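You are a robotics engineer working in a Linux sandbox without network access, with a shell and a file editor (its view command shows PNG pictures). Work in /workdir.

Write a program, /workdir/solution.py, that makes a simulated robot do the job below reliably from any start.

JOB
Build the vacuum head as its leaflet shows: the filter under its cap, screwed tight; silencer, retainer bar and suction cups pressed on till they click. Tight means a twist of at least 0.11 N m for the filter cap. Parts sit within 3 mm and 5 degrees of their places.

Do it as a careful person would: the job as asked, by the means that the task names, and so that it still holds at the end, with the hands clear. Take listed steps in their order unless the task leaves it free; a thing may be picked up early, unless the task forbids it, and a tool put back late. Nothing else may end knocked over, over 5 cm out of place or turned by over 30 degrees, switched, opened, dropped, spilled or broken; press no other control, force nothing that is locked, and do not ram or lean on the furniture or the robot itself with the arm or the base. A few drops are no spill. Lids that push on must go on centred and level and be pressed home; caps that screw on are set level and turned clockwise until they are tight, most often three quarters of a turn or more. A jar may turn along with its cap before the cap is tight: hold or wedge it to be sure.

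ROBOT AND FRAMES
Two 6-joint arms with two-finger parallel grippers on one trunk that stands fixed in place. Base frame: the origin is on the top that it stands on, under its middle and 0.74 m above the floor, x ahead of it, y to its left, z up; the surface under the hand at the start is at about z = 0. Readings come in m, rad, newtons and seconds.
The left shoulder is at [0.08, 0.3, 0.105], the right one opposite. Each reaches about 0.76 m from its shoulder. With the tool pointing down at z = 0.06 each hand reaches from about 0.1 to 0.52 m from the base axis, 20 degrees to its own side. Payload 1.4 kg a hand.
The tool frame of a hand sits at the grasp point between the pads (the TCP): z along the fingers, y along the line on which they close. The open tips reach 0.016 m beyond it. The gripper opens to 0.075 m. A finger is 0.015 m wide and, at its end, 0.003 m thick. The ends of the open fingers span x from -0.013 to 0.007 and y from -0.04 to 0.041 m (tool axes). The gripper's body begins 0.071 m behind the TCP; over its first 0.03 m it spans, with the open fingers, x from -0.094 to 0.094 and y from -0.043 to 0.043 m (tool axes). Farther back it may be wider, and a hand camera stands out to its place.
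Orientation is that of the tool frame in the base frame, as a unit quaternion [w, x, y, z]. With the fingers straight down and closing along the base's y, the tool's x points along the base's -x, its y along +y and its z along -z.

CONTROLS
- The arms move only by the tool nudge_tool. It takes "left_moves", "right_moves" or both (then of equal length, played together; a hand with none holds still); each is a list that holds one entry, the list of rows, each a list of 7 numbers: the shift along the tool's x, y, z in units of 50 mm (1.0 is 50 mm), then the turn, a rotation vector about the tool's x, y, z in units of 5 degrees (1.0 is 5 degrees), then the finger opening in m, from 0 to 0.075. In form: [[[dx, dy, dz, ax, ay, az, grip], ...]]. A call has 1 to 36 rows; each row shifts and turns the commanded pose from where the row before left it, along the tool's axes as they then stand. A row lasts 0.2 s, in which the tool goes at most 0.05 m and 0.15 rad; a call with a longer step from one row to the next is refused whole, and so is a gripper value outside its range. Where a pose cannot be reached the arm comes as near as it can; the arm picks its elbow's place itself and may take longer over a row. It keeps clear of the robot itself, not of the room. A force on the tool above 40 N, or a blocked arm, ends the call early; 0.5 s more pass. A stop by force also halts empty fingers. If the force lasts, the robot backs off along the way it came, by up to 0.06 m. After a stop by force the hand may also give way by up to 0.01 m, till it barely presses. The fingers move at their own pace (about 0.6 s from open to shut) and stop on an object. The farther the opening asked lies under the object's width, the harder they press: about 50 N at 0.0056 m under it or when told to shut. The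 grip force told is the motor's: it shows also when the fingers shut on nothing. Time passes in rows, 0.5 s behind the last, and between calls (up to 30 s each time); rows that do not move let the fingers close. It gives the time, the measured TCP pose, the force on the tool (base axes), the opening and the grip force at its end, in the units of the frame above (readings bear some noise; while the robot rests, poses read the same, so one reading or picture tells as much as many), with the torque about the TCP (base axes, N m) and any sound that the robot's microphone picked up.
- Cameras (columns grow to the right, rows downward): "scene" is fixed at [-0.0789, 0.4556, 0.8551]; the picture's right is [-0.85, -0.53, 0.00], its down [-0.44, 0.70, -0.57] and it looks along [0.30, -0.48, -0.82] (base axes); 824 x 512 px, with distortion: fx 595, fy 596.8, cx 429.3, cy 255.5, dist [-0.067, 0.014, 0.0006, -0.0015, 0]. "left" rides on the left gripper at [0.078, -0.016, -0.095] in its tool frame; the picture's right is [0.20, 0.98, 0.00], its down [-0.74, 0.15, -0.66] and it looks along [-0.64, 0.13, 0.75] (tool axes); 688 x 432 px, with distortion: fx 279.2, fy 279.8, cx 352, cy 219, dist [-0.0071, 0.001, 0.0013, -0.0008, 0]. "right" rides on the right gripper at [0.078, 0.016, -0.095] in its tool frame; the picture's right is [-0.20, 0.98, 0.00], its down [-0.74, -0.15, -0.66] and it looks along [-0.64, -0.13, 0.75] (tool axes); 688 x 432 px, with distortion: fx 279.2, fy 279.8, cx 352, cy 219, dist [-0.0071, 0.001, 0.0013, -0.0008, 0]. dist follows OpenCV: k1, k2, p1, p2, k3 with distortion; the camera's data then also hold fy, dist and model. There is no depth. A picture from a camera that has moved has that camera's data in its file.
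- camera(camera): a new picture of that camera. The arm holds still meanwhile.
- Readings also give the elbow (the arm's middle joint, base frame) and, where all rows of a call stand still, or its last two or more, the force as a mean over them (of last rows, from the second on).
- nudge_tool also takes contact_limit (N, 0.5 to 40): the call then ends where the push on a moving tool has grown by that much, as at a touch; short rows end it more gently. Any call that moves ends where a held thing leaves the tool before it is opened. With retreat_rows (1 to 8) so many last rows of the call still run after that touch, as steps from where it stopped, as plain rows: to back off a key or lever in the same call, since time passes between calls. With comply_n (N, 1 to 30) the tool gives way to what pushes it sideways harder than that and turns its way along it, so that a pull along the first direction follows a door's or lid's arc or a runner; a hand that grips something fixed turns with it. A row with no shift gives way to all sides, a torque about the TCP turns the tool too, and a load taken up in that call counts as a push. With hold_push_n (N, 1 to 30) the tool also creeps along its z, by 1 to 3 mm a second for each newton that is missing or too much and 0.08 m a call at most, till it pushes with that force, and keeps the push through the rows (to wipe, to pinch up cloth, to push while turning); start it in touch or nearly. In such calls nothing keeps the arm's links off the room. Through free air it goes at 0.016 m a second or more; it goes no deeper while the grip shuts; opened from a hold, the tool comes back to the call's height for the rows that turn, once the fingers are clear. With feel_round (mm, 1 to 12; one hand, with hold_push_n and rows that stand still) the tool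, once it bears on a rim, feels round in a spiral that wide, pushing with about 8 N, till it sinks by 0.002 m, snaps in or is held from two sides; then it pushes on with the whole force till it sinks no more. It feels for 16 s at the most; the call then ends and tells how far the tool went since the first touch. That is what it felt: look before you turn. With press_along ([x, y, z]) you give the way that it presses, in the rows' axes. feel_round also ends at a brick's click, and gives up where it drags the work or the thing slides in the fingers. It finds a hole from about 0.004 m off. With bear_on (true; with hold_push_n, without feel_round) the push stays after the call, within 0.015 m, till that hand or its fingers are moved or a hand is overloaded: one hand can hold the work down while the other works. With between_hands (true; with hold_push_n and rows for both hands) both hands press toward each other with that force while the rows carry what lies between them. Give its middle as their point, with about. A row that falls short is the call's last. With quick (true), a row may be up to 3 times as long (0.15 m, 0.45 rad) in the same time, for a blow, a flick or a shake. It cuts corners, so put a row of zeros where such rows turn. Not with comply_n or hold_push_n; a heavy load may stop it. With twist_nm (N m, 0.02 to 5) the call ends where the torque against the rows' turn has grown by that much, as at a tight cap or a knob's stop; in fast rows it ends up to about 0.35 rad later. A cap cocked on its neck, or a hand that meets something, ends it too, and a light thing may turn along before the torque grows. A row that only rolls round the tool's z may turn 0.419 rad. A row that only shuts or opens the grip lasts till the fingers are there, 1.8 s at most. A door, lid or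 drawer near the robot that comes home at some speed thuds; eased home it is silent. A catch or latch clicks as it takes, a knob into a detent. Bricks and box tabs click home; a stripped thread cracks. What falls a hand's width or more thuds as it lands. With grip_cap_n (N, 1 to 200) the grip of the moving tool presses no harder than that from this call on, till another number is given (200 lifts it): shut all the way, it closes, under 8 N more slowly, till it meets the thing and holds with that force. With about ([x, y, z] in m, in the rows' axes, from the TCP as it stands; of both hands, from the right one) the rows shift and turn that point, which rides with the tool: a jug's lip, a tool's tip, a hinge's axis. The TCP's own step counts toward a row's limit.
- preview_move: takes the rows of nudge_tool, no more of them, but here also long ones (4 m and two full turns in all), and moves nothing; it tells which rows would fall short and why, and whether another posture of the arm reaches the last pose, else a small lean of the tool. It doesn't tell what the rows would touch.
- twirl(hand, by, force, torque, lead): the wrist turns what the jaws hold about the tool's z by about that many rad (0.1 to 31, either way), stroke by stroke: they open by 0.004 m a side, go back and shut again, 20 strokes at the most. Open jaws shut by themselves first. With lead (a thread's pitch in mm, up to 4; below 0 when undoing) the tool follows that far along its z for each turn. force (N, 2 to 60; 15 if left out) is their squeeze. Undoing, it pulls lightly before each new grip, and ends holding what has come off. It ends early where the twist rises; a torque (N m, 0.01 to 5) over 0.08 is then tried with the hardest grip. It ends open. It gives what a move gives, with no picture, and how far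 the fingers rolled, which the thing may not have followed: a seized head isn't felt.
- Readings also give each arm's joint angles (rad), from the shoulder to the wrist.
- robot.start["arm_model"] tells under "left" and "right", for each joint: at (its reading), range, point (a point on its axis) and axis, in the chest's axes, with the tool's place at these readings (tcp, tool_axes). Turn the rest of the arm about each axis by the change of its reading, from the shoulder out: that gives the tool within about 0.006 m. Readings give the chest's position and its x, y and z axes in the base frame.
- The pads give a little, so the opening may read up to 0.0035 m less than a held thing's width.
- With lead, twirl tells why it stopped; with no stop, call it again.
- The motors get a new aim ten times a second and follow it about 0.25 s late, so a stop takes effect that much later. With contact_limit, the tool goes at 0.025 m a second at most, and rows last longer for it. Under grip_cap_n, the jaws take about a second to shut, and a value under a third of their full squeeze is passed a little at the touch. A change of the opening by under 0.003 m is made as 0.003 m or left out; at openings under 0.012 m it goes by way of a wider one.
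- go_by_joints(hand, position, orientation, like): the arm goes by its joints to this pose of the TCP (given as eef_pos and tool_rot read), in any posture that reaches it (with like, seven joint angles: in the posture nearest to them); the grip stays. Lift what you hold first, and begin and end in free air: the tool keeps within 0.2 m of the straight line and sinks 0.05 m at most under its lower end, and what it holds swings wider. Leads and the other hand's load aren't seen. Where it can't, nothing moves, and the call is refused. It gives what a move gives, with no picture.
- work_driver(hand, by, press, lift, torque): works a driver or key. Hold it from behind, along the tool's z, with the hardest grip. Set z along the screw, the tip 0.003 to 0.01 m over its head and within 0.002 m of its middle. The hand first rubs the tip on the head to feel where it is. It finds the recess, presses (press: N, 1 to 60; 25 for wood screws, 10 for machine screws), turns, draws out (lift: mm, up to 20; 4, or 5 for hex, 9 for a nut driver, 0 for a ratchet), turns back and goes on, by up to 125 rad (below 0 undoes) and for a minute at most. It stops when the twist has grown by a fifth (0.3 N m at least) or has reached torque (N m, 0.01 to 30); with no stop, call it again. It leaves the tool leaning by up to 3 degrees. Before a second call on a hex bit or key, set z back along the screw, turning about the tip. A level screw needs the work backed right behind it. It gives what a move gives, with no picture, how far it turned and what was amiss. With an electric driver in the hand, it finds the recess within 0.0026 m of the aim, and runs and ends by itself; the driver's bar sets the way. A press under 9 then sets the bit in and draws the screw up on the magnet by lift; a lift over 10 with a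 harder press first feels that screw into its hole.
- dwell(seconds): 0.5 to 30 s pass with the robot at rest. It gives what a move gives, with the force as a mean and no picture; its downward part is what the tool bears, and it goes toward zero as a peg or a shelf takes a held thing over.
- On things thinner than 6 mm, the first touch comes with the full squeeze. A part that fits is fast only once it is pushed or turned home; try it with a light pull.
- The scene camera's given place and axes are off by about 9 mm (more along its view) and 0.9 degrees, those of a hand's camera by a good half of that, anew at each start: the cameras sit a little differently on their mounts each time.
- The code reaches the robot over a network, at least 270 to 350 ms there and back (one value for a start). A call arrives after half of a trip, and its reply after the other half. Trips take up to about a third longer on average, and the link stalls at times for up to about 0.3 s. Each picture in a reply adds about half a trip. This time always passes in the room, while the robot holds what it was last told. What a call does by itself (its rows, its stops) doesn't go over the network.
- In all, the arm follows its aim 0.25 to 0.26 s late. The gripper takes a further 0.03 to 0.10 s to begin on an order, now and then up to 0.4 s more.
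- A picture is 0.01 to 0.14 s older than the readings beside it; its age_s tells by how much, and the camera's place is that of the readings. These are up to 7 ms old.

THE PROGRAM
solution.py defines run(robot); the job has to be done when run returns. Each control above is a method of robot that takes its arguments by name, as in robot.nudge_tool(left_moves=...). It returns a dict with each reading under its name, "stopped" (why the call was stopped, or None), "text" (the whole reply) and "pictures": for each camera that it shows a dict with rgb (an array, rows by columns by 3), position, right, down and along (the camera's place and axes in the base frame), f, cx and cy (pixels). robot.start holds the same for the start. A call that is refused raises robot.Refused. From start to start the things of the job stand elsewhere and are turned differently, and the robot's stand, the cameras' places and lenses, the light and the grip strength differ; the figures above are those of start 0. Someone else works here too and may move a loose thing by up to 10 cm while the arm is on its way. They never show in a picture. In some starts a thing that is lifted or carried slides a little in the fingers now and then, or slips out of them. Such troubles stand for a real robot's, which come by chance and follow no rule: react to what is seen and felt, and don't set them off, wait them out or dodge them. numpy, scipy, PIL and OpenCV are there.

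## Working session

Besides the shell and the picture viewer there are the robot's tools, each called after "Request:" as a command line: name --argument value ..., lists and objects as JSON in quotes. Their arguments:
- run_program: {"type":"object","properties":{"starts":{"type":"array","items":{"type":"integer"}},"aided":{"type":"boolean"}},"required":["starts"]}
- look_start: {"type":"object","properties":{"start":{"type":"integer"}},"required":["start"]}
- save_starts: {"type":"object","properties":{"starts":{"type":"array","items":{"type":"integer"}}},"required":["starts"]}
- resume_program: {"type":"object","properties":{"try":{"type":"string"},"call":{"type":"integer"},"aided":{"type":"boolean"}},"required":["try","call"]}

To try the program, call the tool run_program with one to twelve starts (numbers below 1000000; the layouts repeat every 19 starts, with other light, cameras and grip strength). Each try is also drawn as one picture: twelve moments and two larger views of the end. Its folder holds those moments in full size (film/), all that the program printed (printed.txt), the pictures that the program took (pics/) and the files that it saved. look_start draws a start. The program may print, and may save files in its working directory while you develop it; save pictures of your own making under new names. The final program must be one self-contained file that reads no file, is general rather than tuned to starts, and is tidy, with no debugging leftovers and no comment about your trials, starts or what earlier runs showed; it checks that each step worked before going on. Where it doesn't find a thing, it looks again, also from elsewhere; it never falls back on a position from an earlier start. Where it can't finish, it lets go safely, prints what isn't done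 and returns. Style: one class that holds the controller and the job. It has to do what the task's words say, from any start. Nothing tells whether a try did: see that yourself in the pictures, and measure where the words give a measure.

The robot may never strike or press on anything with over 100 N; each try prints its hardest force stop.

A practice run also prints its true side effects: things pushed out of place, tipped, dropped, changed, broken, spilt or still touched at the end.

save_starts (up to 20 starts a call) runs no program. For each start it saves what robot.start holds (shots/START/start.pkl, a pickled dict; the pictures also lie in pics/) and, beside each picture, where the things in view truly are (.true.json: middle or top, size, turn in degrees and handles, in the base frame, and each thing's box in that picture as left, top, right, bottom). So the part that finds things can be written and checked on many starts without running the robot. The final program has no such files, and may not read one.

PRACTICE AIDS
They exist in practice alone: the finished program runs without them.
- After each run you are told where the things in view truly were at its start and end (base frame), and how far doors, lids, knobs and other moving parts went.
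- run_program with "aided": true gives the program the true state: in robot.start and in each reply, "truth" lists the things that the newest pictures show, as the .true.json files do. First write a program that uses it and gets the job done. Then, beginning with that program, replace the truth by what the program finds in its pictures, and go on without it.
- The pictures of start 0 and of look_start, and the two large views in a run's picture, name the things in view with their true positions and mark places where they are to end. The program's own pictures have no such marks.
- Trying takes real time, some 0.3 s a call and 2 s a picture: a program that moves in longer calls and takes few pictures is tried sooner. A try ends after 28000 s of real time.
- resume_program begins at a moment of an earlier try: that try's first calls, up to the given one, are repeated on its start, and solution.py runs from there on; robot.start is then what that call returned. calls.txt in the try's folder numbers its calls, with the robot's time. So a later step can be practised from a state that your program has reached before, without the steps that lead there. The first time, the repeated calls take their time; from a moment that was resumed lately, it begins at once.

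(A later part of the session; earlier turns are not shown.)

```bash
cd /workdir && cat src/e_parts.py src/p_plan.py
```

```text
# ---------------------------------------------------------------- parts

def fit_part(views, kind, pose, axes, spread, wobble, reaches=(8, 6, 4, 3, 2, 2)):
    """Fits a part's pose; spread is its uncertainty at its middle, along and round the axes of another pose."""
    frame = shift(*middle_of(kind, pose) - axes[:3, 3]) @ axes
    inner = inverse(frame) @ pose
    fit = fit_outline(views, moved_outline(kind.outline, inner), frame, spread, reaches, wobble=wobble)
    fit.pose = fit.pose @ inner
    return fit


def middle_of(kind, pose):
    return pose[..., :3, 3] + kind.length / 2 * pose[..., :3, 2]


def ring_balls(radius, z, x=0.0, y=0.0):
    points = circle_edge(x, y, z, radius, int(radius / 0.001) + 3)[0]
    return np.c_[points, np.zeros(len(points))]


def side_grasps(candidates, balls):
    """Yields (tool pose, width, overlap) for the (tool pose, width, contact line) in which the pads hold enough."""
    for pose, width, (start, end) in candidates:
        solids = hand_shape("left", round(width / MM)).solids
        line = apply(inverse(pose), np.linspace(start, end, 60)) + [0, width / 2 + MM, 0]
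        overlap = np.mean(distance_to(solids[0], line) < 0) * np.linalg.norm(np.subtract(end, start))
        if overlap > 0.0075 and solid_gap(move_balls(inverse(pose), balls), solids) > -0.0008:
            yield pose, width, min(overlap, 0.018)


def end_grasps(length):
    """Yields the grasps that hold a round part between its two ends."""
    for roll, depth in product((-90, 90), (0.005, 0.008, 0.011)):
        pose = hand_pose((0, 0, length / 2), 0.0, 90 * DEG) @ turn("z", roll * DEG) @ shift(0.002, 0, -depth)
        yield pose, length, 0.0


def grasp_table(grasps):
    poses, widths, overlaps = (np.array(column) for column in zip(*grasps))
    return Record(poses=poses, widths=widths, overlaps=overlaps)


def outside(solids, points, margin=0.0):
    """Which points are farther than the margin from all the solids."""
    return np.all([distance_to(solid, points) > margin for solid in solids], 0)


def scatter(solids, balls):
    """Random points inside the solids, and random points of a shell round them."""
    points = np.random.default_rng(0).uniform(balls[:, :3].min(0) - 0.015, balls[:, :3].max(0) + 0.015, (12000, 3))
    shell = outside(solids, points, 0.002) & ~outside(solids, points, 0.007)
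    return points[~outside(solids, points, -MM)], points[shell]


def round_kind(name, look, squeeze, profile, zones, holes=(), two_ended=False, lit_depth=1.0):
    """A round part with z from its lower end; zones (low, high, radius) may be gripped. All in mm."""
    profile, zones = np.array(profile) * MM, np.array(zones) * MM
    length = profile[-1, 0]
    heights = np.arange(0.004, length, 0.005)
    radii = np.min([np.interp(heights + offset, *profile.T) for offset in (-0.002, 0, 0.002)], 0)
    balls = np.vstack([np.c_[np.outer(heights, UP), np.min([radii, heights, length - heights], 0)],
                       *[ring_balls(radius, z) for z, radius in profile[[0, profile[:, 1].argmax(), -1]]]])
    candidates = [(hand_pose(height * UP, 0.0, tilt * DEG) @ shift(0.001, 0, -depth), 2 * radius, (low * UP, high * UP))
                  for (low, high, radius), tilt, depth in product(zones, range(-165, 181, 15), (0.003, 0.0105))
                  for height in np.arange(low + 0.002, high, 0.004)]
    solids = [hull(prism(max(first[1], second[1]), first[0], second[0]))
              for first, second in zip(profile, profile[1:]) if second[0] - first[0] > 0.002]
    outline = round_outline(profile, look, [(z * MM, radius * MM, facing) for z, radius, facing in holes])
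    return Record(name=name, look=look, squeeze=squeeze, length=length, radius=profile[:, 1].max(), balls=balls,
                  outline=outline, solids=solids, template=scatter(solids, balls), lit_depth=lit_depth,
                  grasps=grasp_table([*side_grasps(candidates, balls), *end_grasps(length)]),
                  turns=turn("z", np.arange(24) * 15 * DEG), round=True, two_ended=two_ended)


def bar_kind():
    xs, ys, length = (-0.067, 0.067), (-0.016, 0.016), 0.011
    balls = np.vstack([beads((-0.063, y, z), (0.063, y, z), 0.004, 0.009) for y in (-0.012, 0, 0.012)
                       for z in (0.004, 0.007)])
    candidates = [(hand_pose((x, 0, 0.005), 0.0, tilt * DEG) @ shift(0.001, 0, -depth), 0.032,
                   ((xs[0], 0, 0.006), (xs[1], 0, 0.006)))
                  for x, tilt, depth in product(np.arange(-4, 5) * 0.014, range(-45, 46, 15), (0.007, 0.0105, 0.013))]
    outline = slab_outline(xs, ys, length, ORANGE, [(x, 0, 0.0066) for x, _ in STEM_HOLES])
    grasps, solids = grasp_table(side_grasps(candidates, balls)), [hull(corners(xs, ys, [0, length]))]
    grasps.overlaps -= 0.5 * np.abs(apply(grasps.poses, [[0, 0, 0.009]])[:, 0, 0])
    return Record(name="retainer bar", look=ORANGE, squeeze=45, length=length, radius=0.069, balls=balls,
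                  outline=outline, solids=solids, template=scatter(solids, balls), lit_depth=1.0,
                  grasps=grasps, turns=turn("z", np.array([0, np.pi])), round=False, two_ended=True)


FILTER = round_kind("filter", ANY, 18, [(0, 8), (1, 9), (33, 9), (34, 8)], [(1, 33, 9)],
                    [(0, 8.4, -1), (34, 8.4, 1)], two_ended=True, lit_depth=0.009)
CAP = round_kind("filter cap", GREEN, 22, [(0, 16.6), (38.2, 16.6), (41, 13.8)], [(0, 38, 16.6)], [(0, 13, -1)])
SILENCER = round_kind("silencer", DARK, 35, [(0, 4.7), (1, 5.7), (11, 5.7), (11, 9.5), (43.4, 9.5), (44.9, 8)],
                      [(11, 43, 9.7), (0, 11, 5.7)])
STEM = round_kind("stem", BRASS, 35, [(0, 4.1), (0.8, 4.9), (15, 4.9), (15, 8.5), (17.6, 8.5), (17.6, 6), (43.9, 6),
                                  (45.4, 4.8), (45.4, 3.5), (51.6, 3.5), (52.9, 2.5)], [(18, 44, 6), (1, 15, 4.9)])
CUP = round_kind("suction cup", BLUE, 18, [(0, 8.1), (9.6, 8.1), (11.8, 10.3), (14.4, 8.1), (16.9, 10.3), (19.4, 8.1),
                                       (24, 10.6)], [(11, 24, 10.4), (0, 10, 8.1)])
BAR = bar_kind()


def step(kind, place, height, entry, rest=0.0, caught=0.006, play=0.0007, snaps=False):
    """A part's seat on the body.

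    The part meets its mate entry above the seat and rests loosely at rest above the seat. It has been caught by
    its mate when it is within caught of that, which it is if it comes down within about play of its axis.
    """
    return Record(kind=kind, seat=shift(*place, height), entry=entry, rest=rest, caught=caught, play=play, snaps=snaps)


STEPS = [step(FILTER, COLLAR, TOP, 0.012), step(CAP, COLLAR, TOP, 0.034, 0.005, 0.0035, 0.0004),
         step(SILENCER, SILENCER_HOLE, 0.054, 0.011, 0.0015, 0.005, snaps=True),
         *[step(STEM, hole, 0.05, 0.015) for hole in STEM_HOLES],
         step(BAR, (0, STEM_HOLES[0][1]), PAD_TOP, 0.0335, 0.0015, snaps=True),
         *[step(CUP, hole, 0.0954, 0.0076, 0.0045, snaps=True) for hole in STEM_HOLES]]

SLAB = hull(corners([-0.1, 0.1], [-0.07, 0.07], [-0.01, 0.008]))
SLAB_EDGES = [(box_edge((-0.1, 0.1), (-0.07, 0.07), 0.008, 0.008), ANY, 0),
              (box_edge((-0.055, 0.055), (-0.0675, -0.056), 0.008, 0.006), BRIGHT, 0)]
LABEL = hull(corners([-0.055, 0.055], [-0.0675, -0.056], [0, 0.016]))
RACK = hull(corners([-0.09, 0.09], [-0.04, -0.016], [0, 0.026]))
STEM_BOARD = Record(
    solids=[SLAB, RACK], dark_spots=[(x, -0.028) for x in np.arange(-0.08, 0.081, 0.016)],
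    balls=np.vstack([beads((x, 0.012, 0.011), (x, 0.058, 0.011), 0.0035, 0.006) for x in (-0.028, 0.028)]),
    outline=edge_model(SLAB_EDGES + [(box_edge((-0.09, 0.09), (-0.04, -0.016), 0.026, 0.006), ANY, 0)],
                       [RACK + [0, 0, 0, MM]]))
PINS = [(x, -0.028) for x in (-0.072, -0.024, 0.024, 0.072)]
CUP_BOARD = Record(
    solids=[SLAB], dark_spots=PINS + [(x + dx, 0.032) for x in (-0.064, 0.064) for dx in (-0.008, 0, 0.008)],
    balls=np.vstack([ring_balls(0.012, 0.012, -0.064, 0.032) + [0, 0, 0, 0.003], [[0.064, 0.032, 0.01, 0.01]],
                     ring_balls(0.008, 0.018, 0.064, 0.032) + [0, 0, 0, 0.0025],
                     [[*pin, 0.012, 0.0035] for pin in PINS]]),
    outline=edge_model(SLAB_EDGES + [(circle_edge(-0.064, 0.032, 0.014, 0.0135, 40), DARK, -1),
                                     (circle_edge(0.064, 0.032, 0.02, 0.01, 40), DARK, -1)]))

    # ------------------------------------------------------------ choosing grasps

    def grasp_scores(self, hand, part, pose, rise, room, grasps=None, give=0.0):
        """Rates the tool at each (turn, grasp) of a part with this pose, which is also raised by rise.

        Gives the tool poses and their scores, which are minus infinity where the hand does not reach or does not
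        fit with its fingers open by room. A grasp that is given needs less margin than one that is yet to choose.
        """
        least_slack, least_gap = (0.0, -self.leeway) if grasps else (0.015, 0.001)
        grasps = grasps or part.kind.grasps
        tools = pose @ part.kind.turns[:, None] @ grasps.poses
        stations = np.array([tools, tools @ shift(z=-STAND_OFF), shift(z=rise) @ tools])
        slack, gaps = np.full(tools.shape[:2], -1.0), np.full(tools.shape[:2], 0.006)
        likely = (np.abs(tools[..., 2, 1]) < 0.2) & (tools[..., 2, 2] < -0.2)
        likely[likely] = arm_joints(hand, stations[:, likely])[1].min(0) > -0.12
        if likely.any():
            slack[likely] = self.slack(hand, stations[:, likely]).min(0)
        bench, usable = self.obstacles([part], give), slack > least_slack
        for width, station in product(np.unique(grasps.widths), stations[:2]):
            chosen = usable & (grasps.widths == width)
            if chosen.any():
                gaps[chosen] = np.minimum(gaps[chosen], self.clearance(hand, station[chosen], width + room, bench))
                usable &= gaps > least_gap
        posture = -1.5 * tools[..., 2, 2] - 3 * np.abs(tools[..., 2, 1]) + 2 * np.minimum(tools[..., 2, 0] + 0.5, 0)
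        margins = gaps / 0.006 + np.minimum(gaps / 0.003, 1) + np.minimum(slack / 0.15, 1)
        return tools, np.where(usable, margins + posture + grasps.overlaps / 0.01, -np.inf)

    def seating_scores(self, hand, part, step, grasps=None):
        return self.grasp_scores(hand, part, self.body @ step.seat, step.entry + 3 * HOVER, RELEASE_ROOM, grasps)

    def present_grasp(self, part):
        return Record(poses=inverse(part.pose)[None], overlaps=np.zeros(1),
                      widths=np.array([max(self.opening(part.hand), part.width)]))

    def pairings(self, kind, giver, grasps, giving, taking):
        """Tries random pairs of grasps for a handover, given the scores of the giver's and the taker's grasps.

        Gives the indices of the giver's and the taker's grasp, the taker's pose on the part and the pair's score.
        """
        if not (np.isfinite(giving).any() and np.isfinite(taking).any()):
            return np.zeros(0, int), np.zeros(0, int), np.zeros((0, 4, 4)), np.zeros(0)
        first, second = (self.random.choice(np.flatnonzero(np.isfinite(scores)), 4000) for scores in (giving, taking))
        poses = kind.turns[self.random.integers(len(kind.turns), size=4000)] @ kind.grasps.poses[second]
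        relative = inverse(grasps.poses)[first] @ poses
        widths = np.rint(np.c_[grasps.widths[first], kind.grasps.widths[second]] / MM).astype(int)
        gaps, usable, room = np.tile([0.008, 0.04], (len(poses), 1)), relative[:, 2, 2] < 0.4, round(PICK_ROOM / MM)
        for pair, rooms in product(np.unique(widths, axis=0), ((0, room), (room, 0), (0, 0))):
            chosen = np.flatnonzero(usable & (widths == pair).all(1))
            shapes = hand_shape(giver, pair[0] + rooms[0]), hand_shape(OTHER[giver], pair[1] + rooms[1])
            for chunk in np.array_split(chosen, len(chosen) // 200 + 1):
                gaps[chunk] = np.minimum(gaps[chunk], hand_gaps(*shapes, relative[chunk]))
            usable &= (gaps > [0.003, 0.015]).all(1)
        scores = np.where(usable, taking[second] + gaps @ [250, 25], -np.inf)
        order = np.argsort(-scores)[:usable.sum()]
        return first[order], second[order], poses[order], scores[order]

    def grasp_worths(self, part, step, favoured=None):
        """Yields, for no, one and two handovers, how well each grasp of each hand leads to the seat.

        The search for handovers dwells on the grasps whose favoured scores are finite.
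        """
        grasps = part.kind.grasps
        worth = {hand: self.seating_scores(hand, part, step)[1].max(0) for hand in SIDE}
        yield worth
        for _ in range(2):
            passed = {hand: worth[hand].copy() for hand in SIDE}
            for hand in SIDE:
                for giving in (grasps.widths, favoured[hand] if favoured else grasps.widths):
                    first, _, _, scores = self.pairings(part.kind, hand, grasps, giving, worth[OTHER[hand]])
                    np.maximum.at(passed[hand], first, scores - 5)
            worth = passed
            yield worth

    def choose_pick(self, parts, step=None):
        """The best (part, hand, tool pose on the part, width) to begin the step with, or just to lift; or None."""
        for room, give in ((PICK_ROOM, 0.0), (PICK_ROOM, 0.005), (RELEASE_ROOM, 0.009), (RELEASE_ROOM, 0.02)):
            picks = [(part, hand, self.grasp_scores(hand, part, part.pose, 0.03, room, give=give)[1])
                     for part, hand in product(parts, SIDE)]
            feasible = {hand: np.max([pick[2] for pick in picks if pick[1] == hand], (0, 1)) for hand in SIDE}
            if np.isfinite(list(feasible.values())).any():
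                break
        else:
            return None
        for _, _, scores in picks:
            scores += self.setbacks * (self.random.uniform(0, 0.3, scores.shape) + self.random.uniform(0, 0.5))
        for worth in chain(self.grasp_worths(parts[0], step, feasible) if step else [], [dict.fromkeys(SIDE, 0.0)]):
            part, hand, scores = max(picks, key=lambda pick: (pick[2] + worth[pick[1]]).max())
            if np.isfinite((scores + worth[hand]).max()):
                k, grasp = np.unravel_index((scores + worth[hand]).argmax(), scores.shape)
                grasps = part.kind.grasps
                return part, hand, part.kind.turns[k] @ grasps.poses[grasp], grasps.widths[grasp], room

    def handover_choices(self, part, step):
        """Yields ways to hand a part over: the giver's pose, the taker's pose on the part and the width there."""
        giver, taker, count = part.hand, OTHER[part.hand], 6000
        places = shift(*self.random.uniform([0.18, -0.12, 0.08], [0.36, 0.12, 0.22], (count, 3)).T)
        places[:, :3, :3] = Rotation.random(count, self.random).as_matrix()
        bench = self.obstacles()
        places = places[self.slack(giver, places) > 0.1]
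        places = places[self.clearance(giver, places, self.opening(giver), bench, self.load_balls(giver)) > 0.025]
        for worth in self.grasp_worths(part, step):
            _, grasps, poses, _ = self.pairings(part.kind, giver, self.present_grasp(part), np.zeros(1), worth[taker])
            for grasp, pose in zip(grasps[:40], poses):
                width = part.kind.grasps.widths[grasp]
                tools = np.array([places @ part.pose @ pose @ shift(z=-back) for back in (0, STAND_OFF)])
                slack = self.slack(taker, tools).min(0)
                for k in np.argsort(2 * places[:, 2, 3] - np.minimum(slack, 0.25) + (slack < 0.1))[:8]:
                    links = [link_balls(hand, arm_joints(hand, tool)[0])
                             for hand, tool in ((giver, places[k]), (taker, tools[0, k]))]
                    if (slack[k] > 0.1 and ball_gap(*links) > 0.03
                            and self.clearance(taker, tools[:, k], width + PICK_ROOM, bench).min() > 0.02):
                        yield places[k], pose, width
                        break
```

```bash
cd /workdir && cat src/m_ctrl.py
```

```text
# ---------------------------------------------------------------- the controller and the job

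SURVEY = [(0.33, 0.27, 0.15, 0, 3), (0.29, 0.40, 0.17, 50, 10), (0.26, 0.20, 0.17, 90, -10), (0.32, 0.0, 0.17, 70, -10),
          (0.26, 0.04, 0.17, 70, -10), (0.26, 0.08, 0.17, -90, 10), (0.32, 0.16, 0.17, -130, -10),
          (0.29, 0.28, 0.17, -130, -10), (0.29, 0.36, 0.14, -50, -10), (0.35, 0.44, 0.17, -90, -10),
          (0.23, 0.44, 0.17, -90, -10)]  # x, y, z, heading, pitch
SURVEY_BEHIND = [(0.2, 0.52, 0.15, 165, -10), (0.14, 0.54, 0.17, -170, -5), (0.09, 0.56, 0.15, 170, -10),
                 (0.3, 0.54, 0.15, 70, 0), (0.24, 0.13, 0.15, -160, -10), (0.22, 0.04, 0.17, 180, 0)]
SEARCH_SHIFTS = [(0, 0, 0), (0, 0, 0.02), (0, 0, TOP),  # on the table, on the shirts, on the body
                 (-0.14, 0.12, 0), (-0.14, -0.12, 0)]  # in the near corners
CIRCLING = [(15, 0, -90, 0.08), (35, 25, -45, 0.09), (55, 0, 0, 0.1), (35, -25, 45, 0.09), (15, 0, 90, 0.08),
            (20, 0, 0, 0.07), (45, 30, 0, 0.1), (45, -30, 0, 0.1)]  # pitch, swing, roll, distance

JOINT_SWEEP = np.array([2.5, 2.5, 2.5, 1.5, 1.2, 1])  # how much each joint moves the hand about
STAND_OFF = 0.04
PICK_ROOM, RELEASE_ROOM = 0.012, 0.007
HOVER = 0.004
NEAREST_LEAFLETS = np.array([[-0.85, 0.0, 0.53, 0.357]])  # the hands stay short of this till they have seen them
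CAP_TWIST = 0.25  # N m as read, which leaves well over 0.11 after the joints' friction
ATTEMPTS = 14


def shortfall(text):
    """By how many metres a reply says that the arm falls short of a row."""
    return max(map(float, re.findall(r"short by ([\d.]+) m", text)), default=0.0)


def wobbles(views):
    """How unsure the place of each view's camera is."""
    return [0.0002 if view.anchored else 0.001 for view in views]


class VacuumHeadBuilder:
    """Drives both arms, keeps a model of the bench up to date and builds the vacuum head."""

    def __init__(self, robot):
        self.robot = robot
        self.reading = robot.start
        self.random = np.random.default_rng(0)
        self.command = {hand: self.read_pose(hand) for hand in SIDE}
        self.grip = dict.fromkeys(SIDE, FULL_OPENING)
        self.squeeze = dict.fromkeys(SIDE)
        self.held = dict.fromkeys(SIDE)
        self.mount = dict(MOUNT)
        self.errors = {hand: np.zeros(len(ARM_ERROR_SPREAD)) for hand in SIDE}
        self.setbacks = 0
        self.outdated = True
        self.views, self.sightings, self.body_places = [], [], []
        self.leaflets = NEAREST_LEAFLETS
        self.barred = {hand: [] for hand in SIDE}
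        self.boards, self.cloth, self.parts, self.blanks = [], [], [], []

    # ------------------------------------------------------------ state of the arms

    def read_pose(self, hand):
        pose = shift(*self.reading[hand + "_eef_pos"])
        pose[:3, :3] = Rotation.from_quat(np.roll(self.reading[hand + "_tool_rot"], -1)).as_matrix()
        return pose

    def opening(self, hand):
        return self.reading[hand + "_gripper_width"]

    def force(self, hand):
        return np.array(self.reading.get(hand + "_mean force", self.reading[hand + "_ft_force"]), float)

    def corrected(self, hand, pose):
        """The true pose of the tool for a pose as the arm reads it."""
        return true_tool(hand, arm_joints(hand, pose)[0], self.errors[hand])

    def as_read(self, hand, pose):
        """The pose that the arm reads when the tool truly has this one."""
        read = pose
        for _ in range(4):
            read = read @ inverse(self.corrected(hand, read)) @ pose
        return read

    def tool(self, hand):
        """Where the tool was last sent."""
        return self.corrected(hand, self.command[hand])

    def felt_tool(self, hand):
        """Where the tool has got to by the readings."""
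        return self.corrected(hand, self.read_pose(hand))

    def slack(self, hand, poses):
        """How far the joints stay inside their ranges at true poses; less than nothing near barred poses."""
        near = poses @ inverse(self.corrected(hand, poses)) @ poses
        slack = np.minimum(arm_joints(hand, near)[1], arm_joints(hand, poses)[1] + 0.15)
        for pose in self.barred[hand]:
            slack = np.where(np.linalg.norm((poses - pose) * [1, 1, 1, 25], axis=(-2, -1)) < 0.8, -1.0, slack)
        return slack

    @property
    def body(self):
        return self.body_places[-1]

    @property
    def in_hand(self):
        return self.held["left"] or self.held["right"]

    # ------------------------------------------------------------ keeping clear

    @property
    def leeway(self):
        """How far a hand that holds a part may seem to overlap its surroundings; grows when a step keeps failing."""
        return MM * np.clip(self.setbacks - 1, 0, 3)

    def part_pose(self, part):
        if part.hand:
            return self.tool(part.hand) @ part.pose
        return self.body @ part.pose if part.mounted else part.pose

    def obstacles(self, without=(), give=0.0):
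        """The things on the bench, as solids and balls; give lets the hand nearer to the leaflets and into cloth."""
        solids = [np.array([[0.0, 0.0, 1.0, 0.0]]), self.leaflets + [0, 0, 0, min(give, 0.005) - 0.003],
                  *[solid + [0, 0, 0, give] for solid in self.cloth]]
        balls = [FIXTURES]
        if self.body_places:
            solids += [placed(self.body, solid) for solid in BODY_SOLIDS]
        for board in self.boards:
            solids += [placed(board.pose, solid) for solid in board.kind.solids]
            balls.append(move_balls(board.pose, board.kind.balls))
        balls += [move_balls(self.part_pose(part), part.kind.balls) for part in self.parts
                  if not part.hand and not any(part is other for other in without)]
        return Record(solids=solids, balls=np.vstack(balls))

    def clearance(self, hand, poses, opening, bench, load=None, other=None):
        """For a stack of tool poses, the least gap from the hand and its load to the bench and the other arm."""
        shape = hand_shape(hand, round(opening / MM))
        rounded = shape.camera if load is None else np.vstack([shape.camera, load])
        gaps = []
        for chunk in np.array_split(poses, len(poses) // 100 + 1):
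            edges, balls = move_balls(chunk, shape.edges), move_balls(chunk, rounded)
            links = link_balls(hand, arm_joints(hand, chunk)[0])
            found = [solid_gap(np.concatenate([edges, balls, links], 1), bench.solids), ball_gap(balls, bench.balls),
                     solid_gap(move_balls(inverse(chunk), bench.balls), shape.solids)]
            if other is not None:
                found += [ball_gap(np.concatenate([balls, links], 1), other) - 0.012,
                          solid_gap(move_balls(inverse(chunk), other), shape.solids) - 0.012]
            gaps.append(np.min(found, 0))
        return np.concatenate(gaps)

    def load_balls(self, hand):
        part = self.held[hand]
        return None if part is None else move_balls(part.pose, part.kind.balls)

    def other_balls(self, hand, tools=None):
        """Balls round the other arm and its load, where it is or with its tool at each of these poses."""
        other, balls = OTHER[hand], []
        shape, load = hand_shape(other, round(self.opening(other) / MM)), self.load_balls(other)
        carried = np.vstack([shape.edges, shape.camera] + ([] if load is None else [load]))
        for tool in [self.tool(other)] if tools is None else tools:
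            balls += [move_balls(tool, carried), link_balls(other, arm_joints(other, tool)[0])]
        return np.vstack(balls)

    def routes(self, hand, goal):
        """Yields free ways to the goal by up to two stops, as stacks of tool poses, the short and low ones first."""
        bench, load, other = self.obstacles(), self.load_balls(hand), self.other_balls(hand)
        ends = np.array([self.tool(hand), goal])
        stops, end_slack = arm_joints(hand, ends)[0], self.slack(hand, ends)
        end_gaps = self.clearance(hand, ends, self.opening(hand), bench, load, other)

        def free(joints):
            poses = arm_frames(hand, joints)[-1]
            away = np.abs(joints[:, None] - stops[:2]).max(2)
            needed = np.minimum((end_gaps - 0.002 + 0.06 * away).min(1), 0.018)
            return ((self.clearance(hand, poses, self.opening(hand), bench, load, other) >= needed)
                    & (self.slack(hand, poses) > np.minimum(end_slack[0] + away[:, 0], 0) - 0.015))

        @lru_cache(None)
        def leg(first, second):
            count = int(np.abs((stops[second] - stops[first]) * JOINT_SWEEP).max() / 0.06) + 2
            joints = np.linspace(stops[first], stops[second], count)[1:]
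            return joints if free(joints[::-4]).all() and free(joints).all() else None

        if end_gaps[1] < -0.008 or end_slack[1] < -0.015:
            return
        if leg(0, 1) is not None:
            yield arm_frames(hand, leg(0, 1))[-1]
        detours = self.detours(hand, *stops)
        stops = np.vstack([stops, detours[free(detours)]])
        heights = arm_frames(hand, stops)[-1][2:, 2, 3] * (4 if load is None else 25)
        lengths = np.linalg.norm((stops[:, None] - stops) * JOINT_SWEEP, axis=2)
        costs = lengths[0, 2:, None] + lengths[2:, 2:] + lengths[2:, 1] + np.maximum(heights[:, None], heights)
        pairs = (pair for pair in (np.c_[np.unravel_index(costs.argsort(None), costs.shape)] + 2).tolist()
                 if leg(0, pair[0]) is not None and leg(pair[1], 1) is not None)
        for rank, (first, second) in enumerate(pairs):
            if np.sqrt(rank).is_integer() and leg(first, second) is not None:
                yield arm_frames(hand, np.vstack([leg(0, first), leg(first, second), leg(second, 1)]))[-1]

    def detours(self, hand, start, end, count=300):
        """Random postures above and round the straight way between two postures, most of them near its ends."""
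        share, size = self.random.uniform([-0.7, 0.1], [1.7, 1], (count, 2)).T
        east, north, up, back = size * self.random.uniform([-0.08, -0.08, 0, 0], [0.08, 0.08, 0.16, 0.06], (count, 4)).T
        poses = arm_frames(hand, start + np.outer(np.clip(share, 0, 1), end - start))[-1]
        joints = arm_joints(hand, shift(east, north, up) @ poses @ shift(z=-back))[0]
        return np.clip(joints + self.random.normal(0, 0.2 * size, (6, count)).T, JOINT_LOW + 0.08, JOINT_HIGH - 0.08)

    def allowed(self, hand, poses):
        """Asks the robot whether the arm can follow true poses; bars a pose at which it would meet its body."""
        poses = poses[np.linspace(len(poses) - 1, 0, min(len(poses), 36)).astype(int)[::-1]]
        text = self.robot.preview_move(**self.moves(hand, self.as_read(hand, poses), self.grip[hand]))["text"]
        clash = re.search(r"row (\d+): the arm would meet the robot's body", text)
        if clash:
            self.barred[hand].append(poses[int(clash[1]) - 1])
        return "would meet" not in text and shortfall(text) < 0.004

    # ------------------------------------------------------------ moving

    def take_reply(self, reply):
        """Keeps the readings, and notes whether the part in hand was heard to snap home or to pop off."""
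        self.reading = reply
        sounds = re.findall("snap|click|pop", " ".join(re.findall("^heard.*", reply["text"], re.MULTILINE)))
        if sounds and self.in_hand:
            self.in_hand.fast = sounds[-1] != "pop"
        return reply

    def moves(self, hand, targets, opening):
        """The rows that lead through poses as the arm reads them."""
        poses = np.concatenate([[self.command[hand]], targets])
        steps = to_step(inverse(poses[:-1]) @ poses[1:]) / np.repeat([0.05, 5 * DEG], 3)
        return {hand + "_moves": [np.c_[steps, np.full(len(steps), opening)].tolist()]}

    def send(self, hand, targets, **options):
        """Moves through poses as the arm reads them, one row each; tells whether it was stopped on the way."""
        for first in range(0, len(targets), 36):
            chunk = targets[first:first + 36]
            reply = self.take_reply(self.robot.nudge_tool(**self.moves(hand, chunk, self.grip[hand]), **options))
            stopped = bool(reply["stopped"]) or shortfall(reply["text"]) > 0.004
            self.command[hand] = self.read_pose(hand) if stopped else chunk[-1]
            if stopped:
                return True
        return False

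    def follow(self, hand, poses, stride=0.04, rest=1, ending=(), **options):
        """Moves along true poses in rows of at most stride metres, then rests for some rows."""
        targets, last = [], self.command[hand]
        fine = []
        for target in self.as_read(hand, np.asarray(poses)):
            fine += list(between(fine[-1] if fine else last, target, 1 + int(4 * row_size(
                fine[-1] if fine else last, target, stride))))
        for here, following in zip(fine, fine[1:]):
            if row_size(last, following, stride) > 1:
                targets.append(here)
                last = here
        targets += [fine[-1], *ending]
        return self.send(hand, np.array(targets + targets[-1:] * rest), **options)

    def slide(self, hand, goal, stride=0.012, **options):
        """Moves straight to a true pose."""
        return self.follow(hand, between(self.tool(hand), goal, 4), stride, **options)

    def travel(self, hand, goal, onward=()):
        """Moves to a true pose round whatever is in the way, if the arm can then go onward; tells whether it did."""
        ways = (way for way in islice(self.routes(hand, goal), 3) if self.allowed(hand, np.array([*way, *onward])))
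        way = next(ways, None)
        if way is None or self.follow(hand, way, ending=self.swing_in(hand, goal)):
            return False
        self.keep_step(hand)
        return True

    def keep_step(self, hand):
        """Draws the record of the command toward the reading of a free hand, as the robot's aim drifts under load."""
        self.command[hand] = between(self.command[hand], self.read_pose(hand), 2)[0]

    def swing_in(self, hand, goal):
        """The rows that end a move with the first joint turning one way, which takes up its play."""
        pivot = shift(SHOULDER[0], SHOULDER[1] * SIDE[hand])
        swings = turn("z", np.array([-0.012, -0.012, -0.006, 0]))
        return list(pivot @ swings @ inverse(pivot) @ self.as_read(hand, goal))

    def set_grip(self, hand, opening, squeeze=None):
        options = {} if squeeze in (None, self.squeeze[hand]) else {"grip_cap_n": squeeze}
        self.squeeze[hand] = squeeze or self.squeeze[hand]
        self.grip[hand] = min(opening, FULL_OPENING)
        self.send(hand, np.array([self.command[hand]] * 2), **options)

    # ------------------------------------------------------------ looking and calibrating

    def photograph(self, hand):
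        view = make_view(self.robot.camera(camera=hand)["pictures"][hand])
        view.hand, view.opening = hand, self.opening(hand)
        view.joints = arm_joints(hand, view.pose @ inverse(MOUNT[hand]))[0]
        view.other = self.command[OTHER[hand]], self.opening(OTHER[hand])
        view.fix, view.anchored = np.eye(4), False
        self.locate(view)
        return view

    def locate(self, view):
        """Brings a view's camera pose and the hands that block it in line with the calibration."""
        view.tool = true_tool(view.hand, view.joints, self.errors[view.hand]) @ view.fix
        view.pose = view.tool @ self.mount[view.hand]
        other = OTHER[view.hand]
        other_tool = self.corrected(other, view.other[0])
        view.hands = [placed(view.tool, solid) - [0, 0, 0, 0.001]
                      for solid in hand_shape(view.hand, round(view.opening / MM)).solids[:5]]
        view.hands += [placed(other_tool, solid) - [0, 0, 0, 0.002]
                       for solid in hand_shape(other, round(view.other[1] / MM)).solids]
        view.blockers = view.hands

    def part_solids(self, without=None):
        return [placed(self.part_pose(part), solid) for part in self.parts if part is not without
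                for solid in part.kind.solids]

    def screens(self, without=None):
        """The things on the bench that may hide something, apart from the body and one part."""
        boards = [placed(board.pose, solid) for board in self.boards for solid in board.kind.solids]
        return self.part_solids(without) + [solid + [0, 0, 0, 0.002] for solid in boards + self.cloth]

    def part_view(self, view, part=None):
        """The view with all that may hide a part among its blockers."""
        body = [placed(self.body, solid) + [0, 0, 0, 0.0005] for solid in BODY_SOLIDS[1:]]
        return changed(view, blockers=view.hands + self.screens(part) + body)

    def body_view(self, view):
        """The view with all that may hide the body among its blockers."""
        return changed(view, blockers=view.hands + self.screens())

    def fit_mount(self, hand, views):
        """Finds how the camera sits on the hand from the outline of the fingers."""
        fixed = [changed(view, pose=MOUNT[hand], blockers=[]) for view in views]
        outline, guess = finger_outline(views[0].opening), np.eye(4)
        starts = [guess] + [slide_onto_edges(view, outline, guess, 30) for view in fixed[:3]]
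        fits = [fit_outline(fixed, outline, guess, [0.006] * 3 + [0.005] * 3, (16, 10, 6, 4, 3, 2, 2), start)
                for start in starts]
        self.mount[hand] = inverse(max(fits, key=lambda fit: fit.quality).pose) @ MOUNT[hand]

    def track_body(self, view):
        """Fits the body in a view, starting from where it is thought to be."""
        view = self.body_view(view)
        settled = sum(sighting.hand == view.hand for sighting in self.sightings) >= 4
        if settled:
            fit = fit_outline([view], body_outline, self.body, [0.004] * 3 + [0.015] * 3, (4, 3, 2, 2))
            if fit.quality > 0.65:
                return fit
        start = slide_onto_edges(view, body_outline, self.body, 12 if settled else 36)
        return fit_outline([view], body_outline, self.body, [0.012] * 3 + [0.05] * 3, (9, 6, 4, 3, 2, 2), start)

    def search_body(self, view):
        """Seeks the body anywhere in a view."""
        fits = [fit_outline([view], body_outline, shift(z=z) @ guess, [0.012] * 3 + [0.06] * 3, (12, 9, 6, 4, 3, 2))
                for guess in body_guesses(view) for z in (0, -0.012, 0.012)]
        return max(fits, key=lambda fit: fit.quality * (fit.count > 150), default=NO_FIT)

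    def note_sighting(self, view, fit):
        """Keeps a good fit of the body as a measurement for the calibration."""
        if fit.quality < 0.65 or fit.count < 90:
            return False
        relative = inverse(view.pose) @ fit.pose
        lever = inverse(fit.pose) @ view.tool[:, 3]
        carry = np.eye(6)
        carry[:3, 3:] = -np.cross(lever[:3], np.eye(3))
        covariance = (np.linalg.inv(fit.information + np.eye(6))
                      + carry @ np.diag(np.repeat([0.0004, 0.002], 3) ** 2) @ carry.T)
        self.sightings.append(Record(hand=view.hand, joints=view.joints, relative=relative,
                                     place=len(self.body_places) - 1,
                                     whiten=np.linalg.cholesky(np.linalg.inv(covariance)).T))
        return True

    def calibrate(self):
        """Solves for the errors of both arms and the place of the body from all sightings."""
        size = len(ARM_ERROR_SPREAD)
        groups = [(k, hand, [s for s in self.sightings if s.hand == hand]) for k, hand in enumerate(SIDE)]
        groups = [(k, hand, np.array([s.joints for s in seen]), inverse(np.array([s.relative for s in seen])),
                   np.array([s.whiten for s in seen]), [s.place for s in seen]) for k, hand, seen in groups if seen]

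        def bodies(x):
            east, north, yaw = x[2 * size:].reshape(-1, 3).T * 0.01
            return np.array(self.body_places) @ shift(east, north) @ turn("z", yaw)

        def misfits(x):
            found = []
            for k, hand, joints, measured, whiten, places in groups:
                cameras = true_tool(hand, joints, x[k * size:(k + 1) * size] * ARM_ERROR_SPREAD) @ self.mount[hand]
                found.append(np.einsum("nij,nj->ni", whiten, to_step(measured @ inverse(cameras) @ bodies(x)[places])))
            return np.vstack(found)

        x = np.r_[np.concatenate([self.errors[hand] / ARM_ERROR_SPREAD for hand in SIDE]),
                  np.zeros(3 * len(self.body_places))]
        prior = np.r_[np.ones(2 * size), np.full(3 * len(self.body_places), 1e-4)]
        for _ in range(2):
            misfit = misfits(x)
            slopes = np.stack([(misfits(x + 1e-4 * step) - misfit) / 1e-4 for step in np.eye(len(x))], -1)
            weights = np.ones(len(misfit))
            for _ in range(4):
                weighted = slopes * weights[:, None, None]
                step = -np.linalg.solve(np.einsum("nij,nik->jk", weighted, slopes) + np.diag(prior),
                                        np.einsum("nij,ni->j", weighted, misfit) + prior * x)
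                weights = 1 / (1 + ((misfit + slopes @ step) ** 2).sum(1) / 25)
            x = x + step
        self.body_places = list(bodies(x))
        for k, hand in enumerate(SIDE):
            self.errors[hand] = x[k * size:(k + 1) * size] * ARM_ERROR_SPREAD
        for view in self.views:
            self.locate(view)
```

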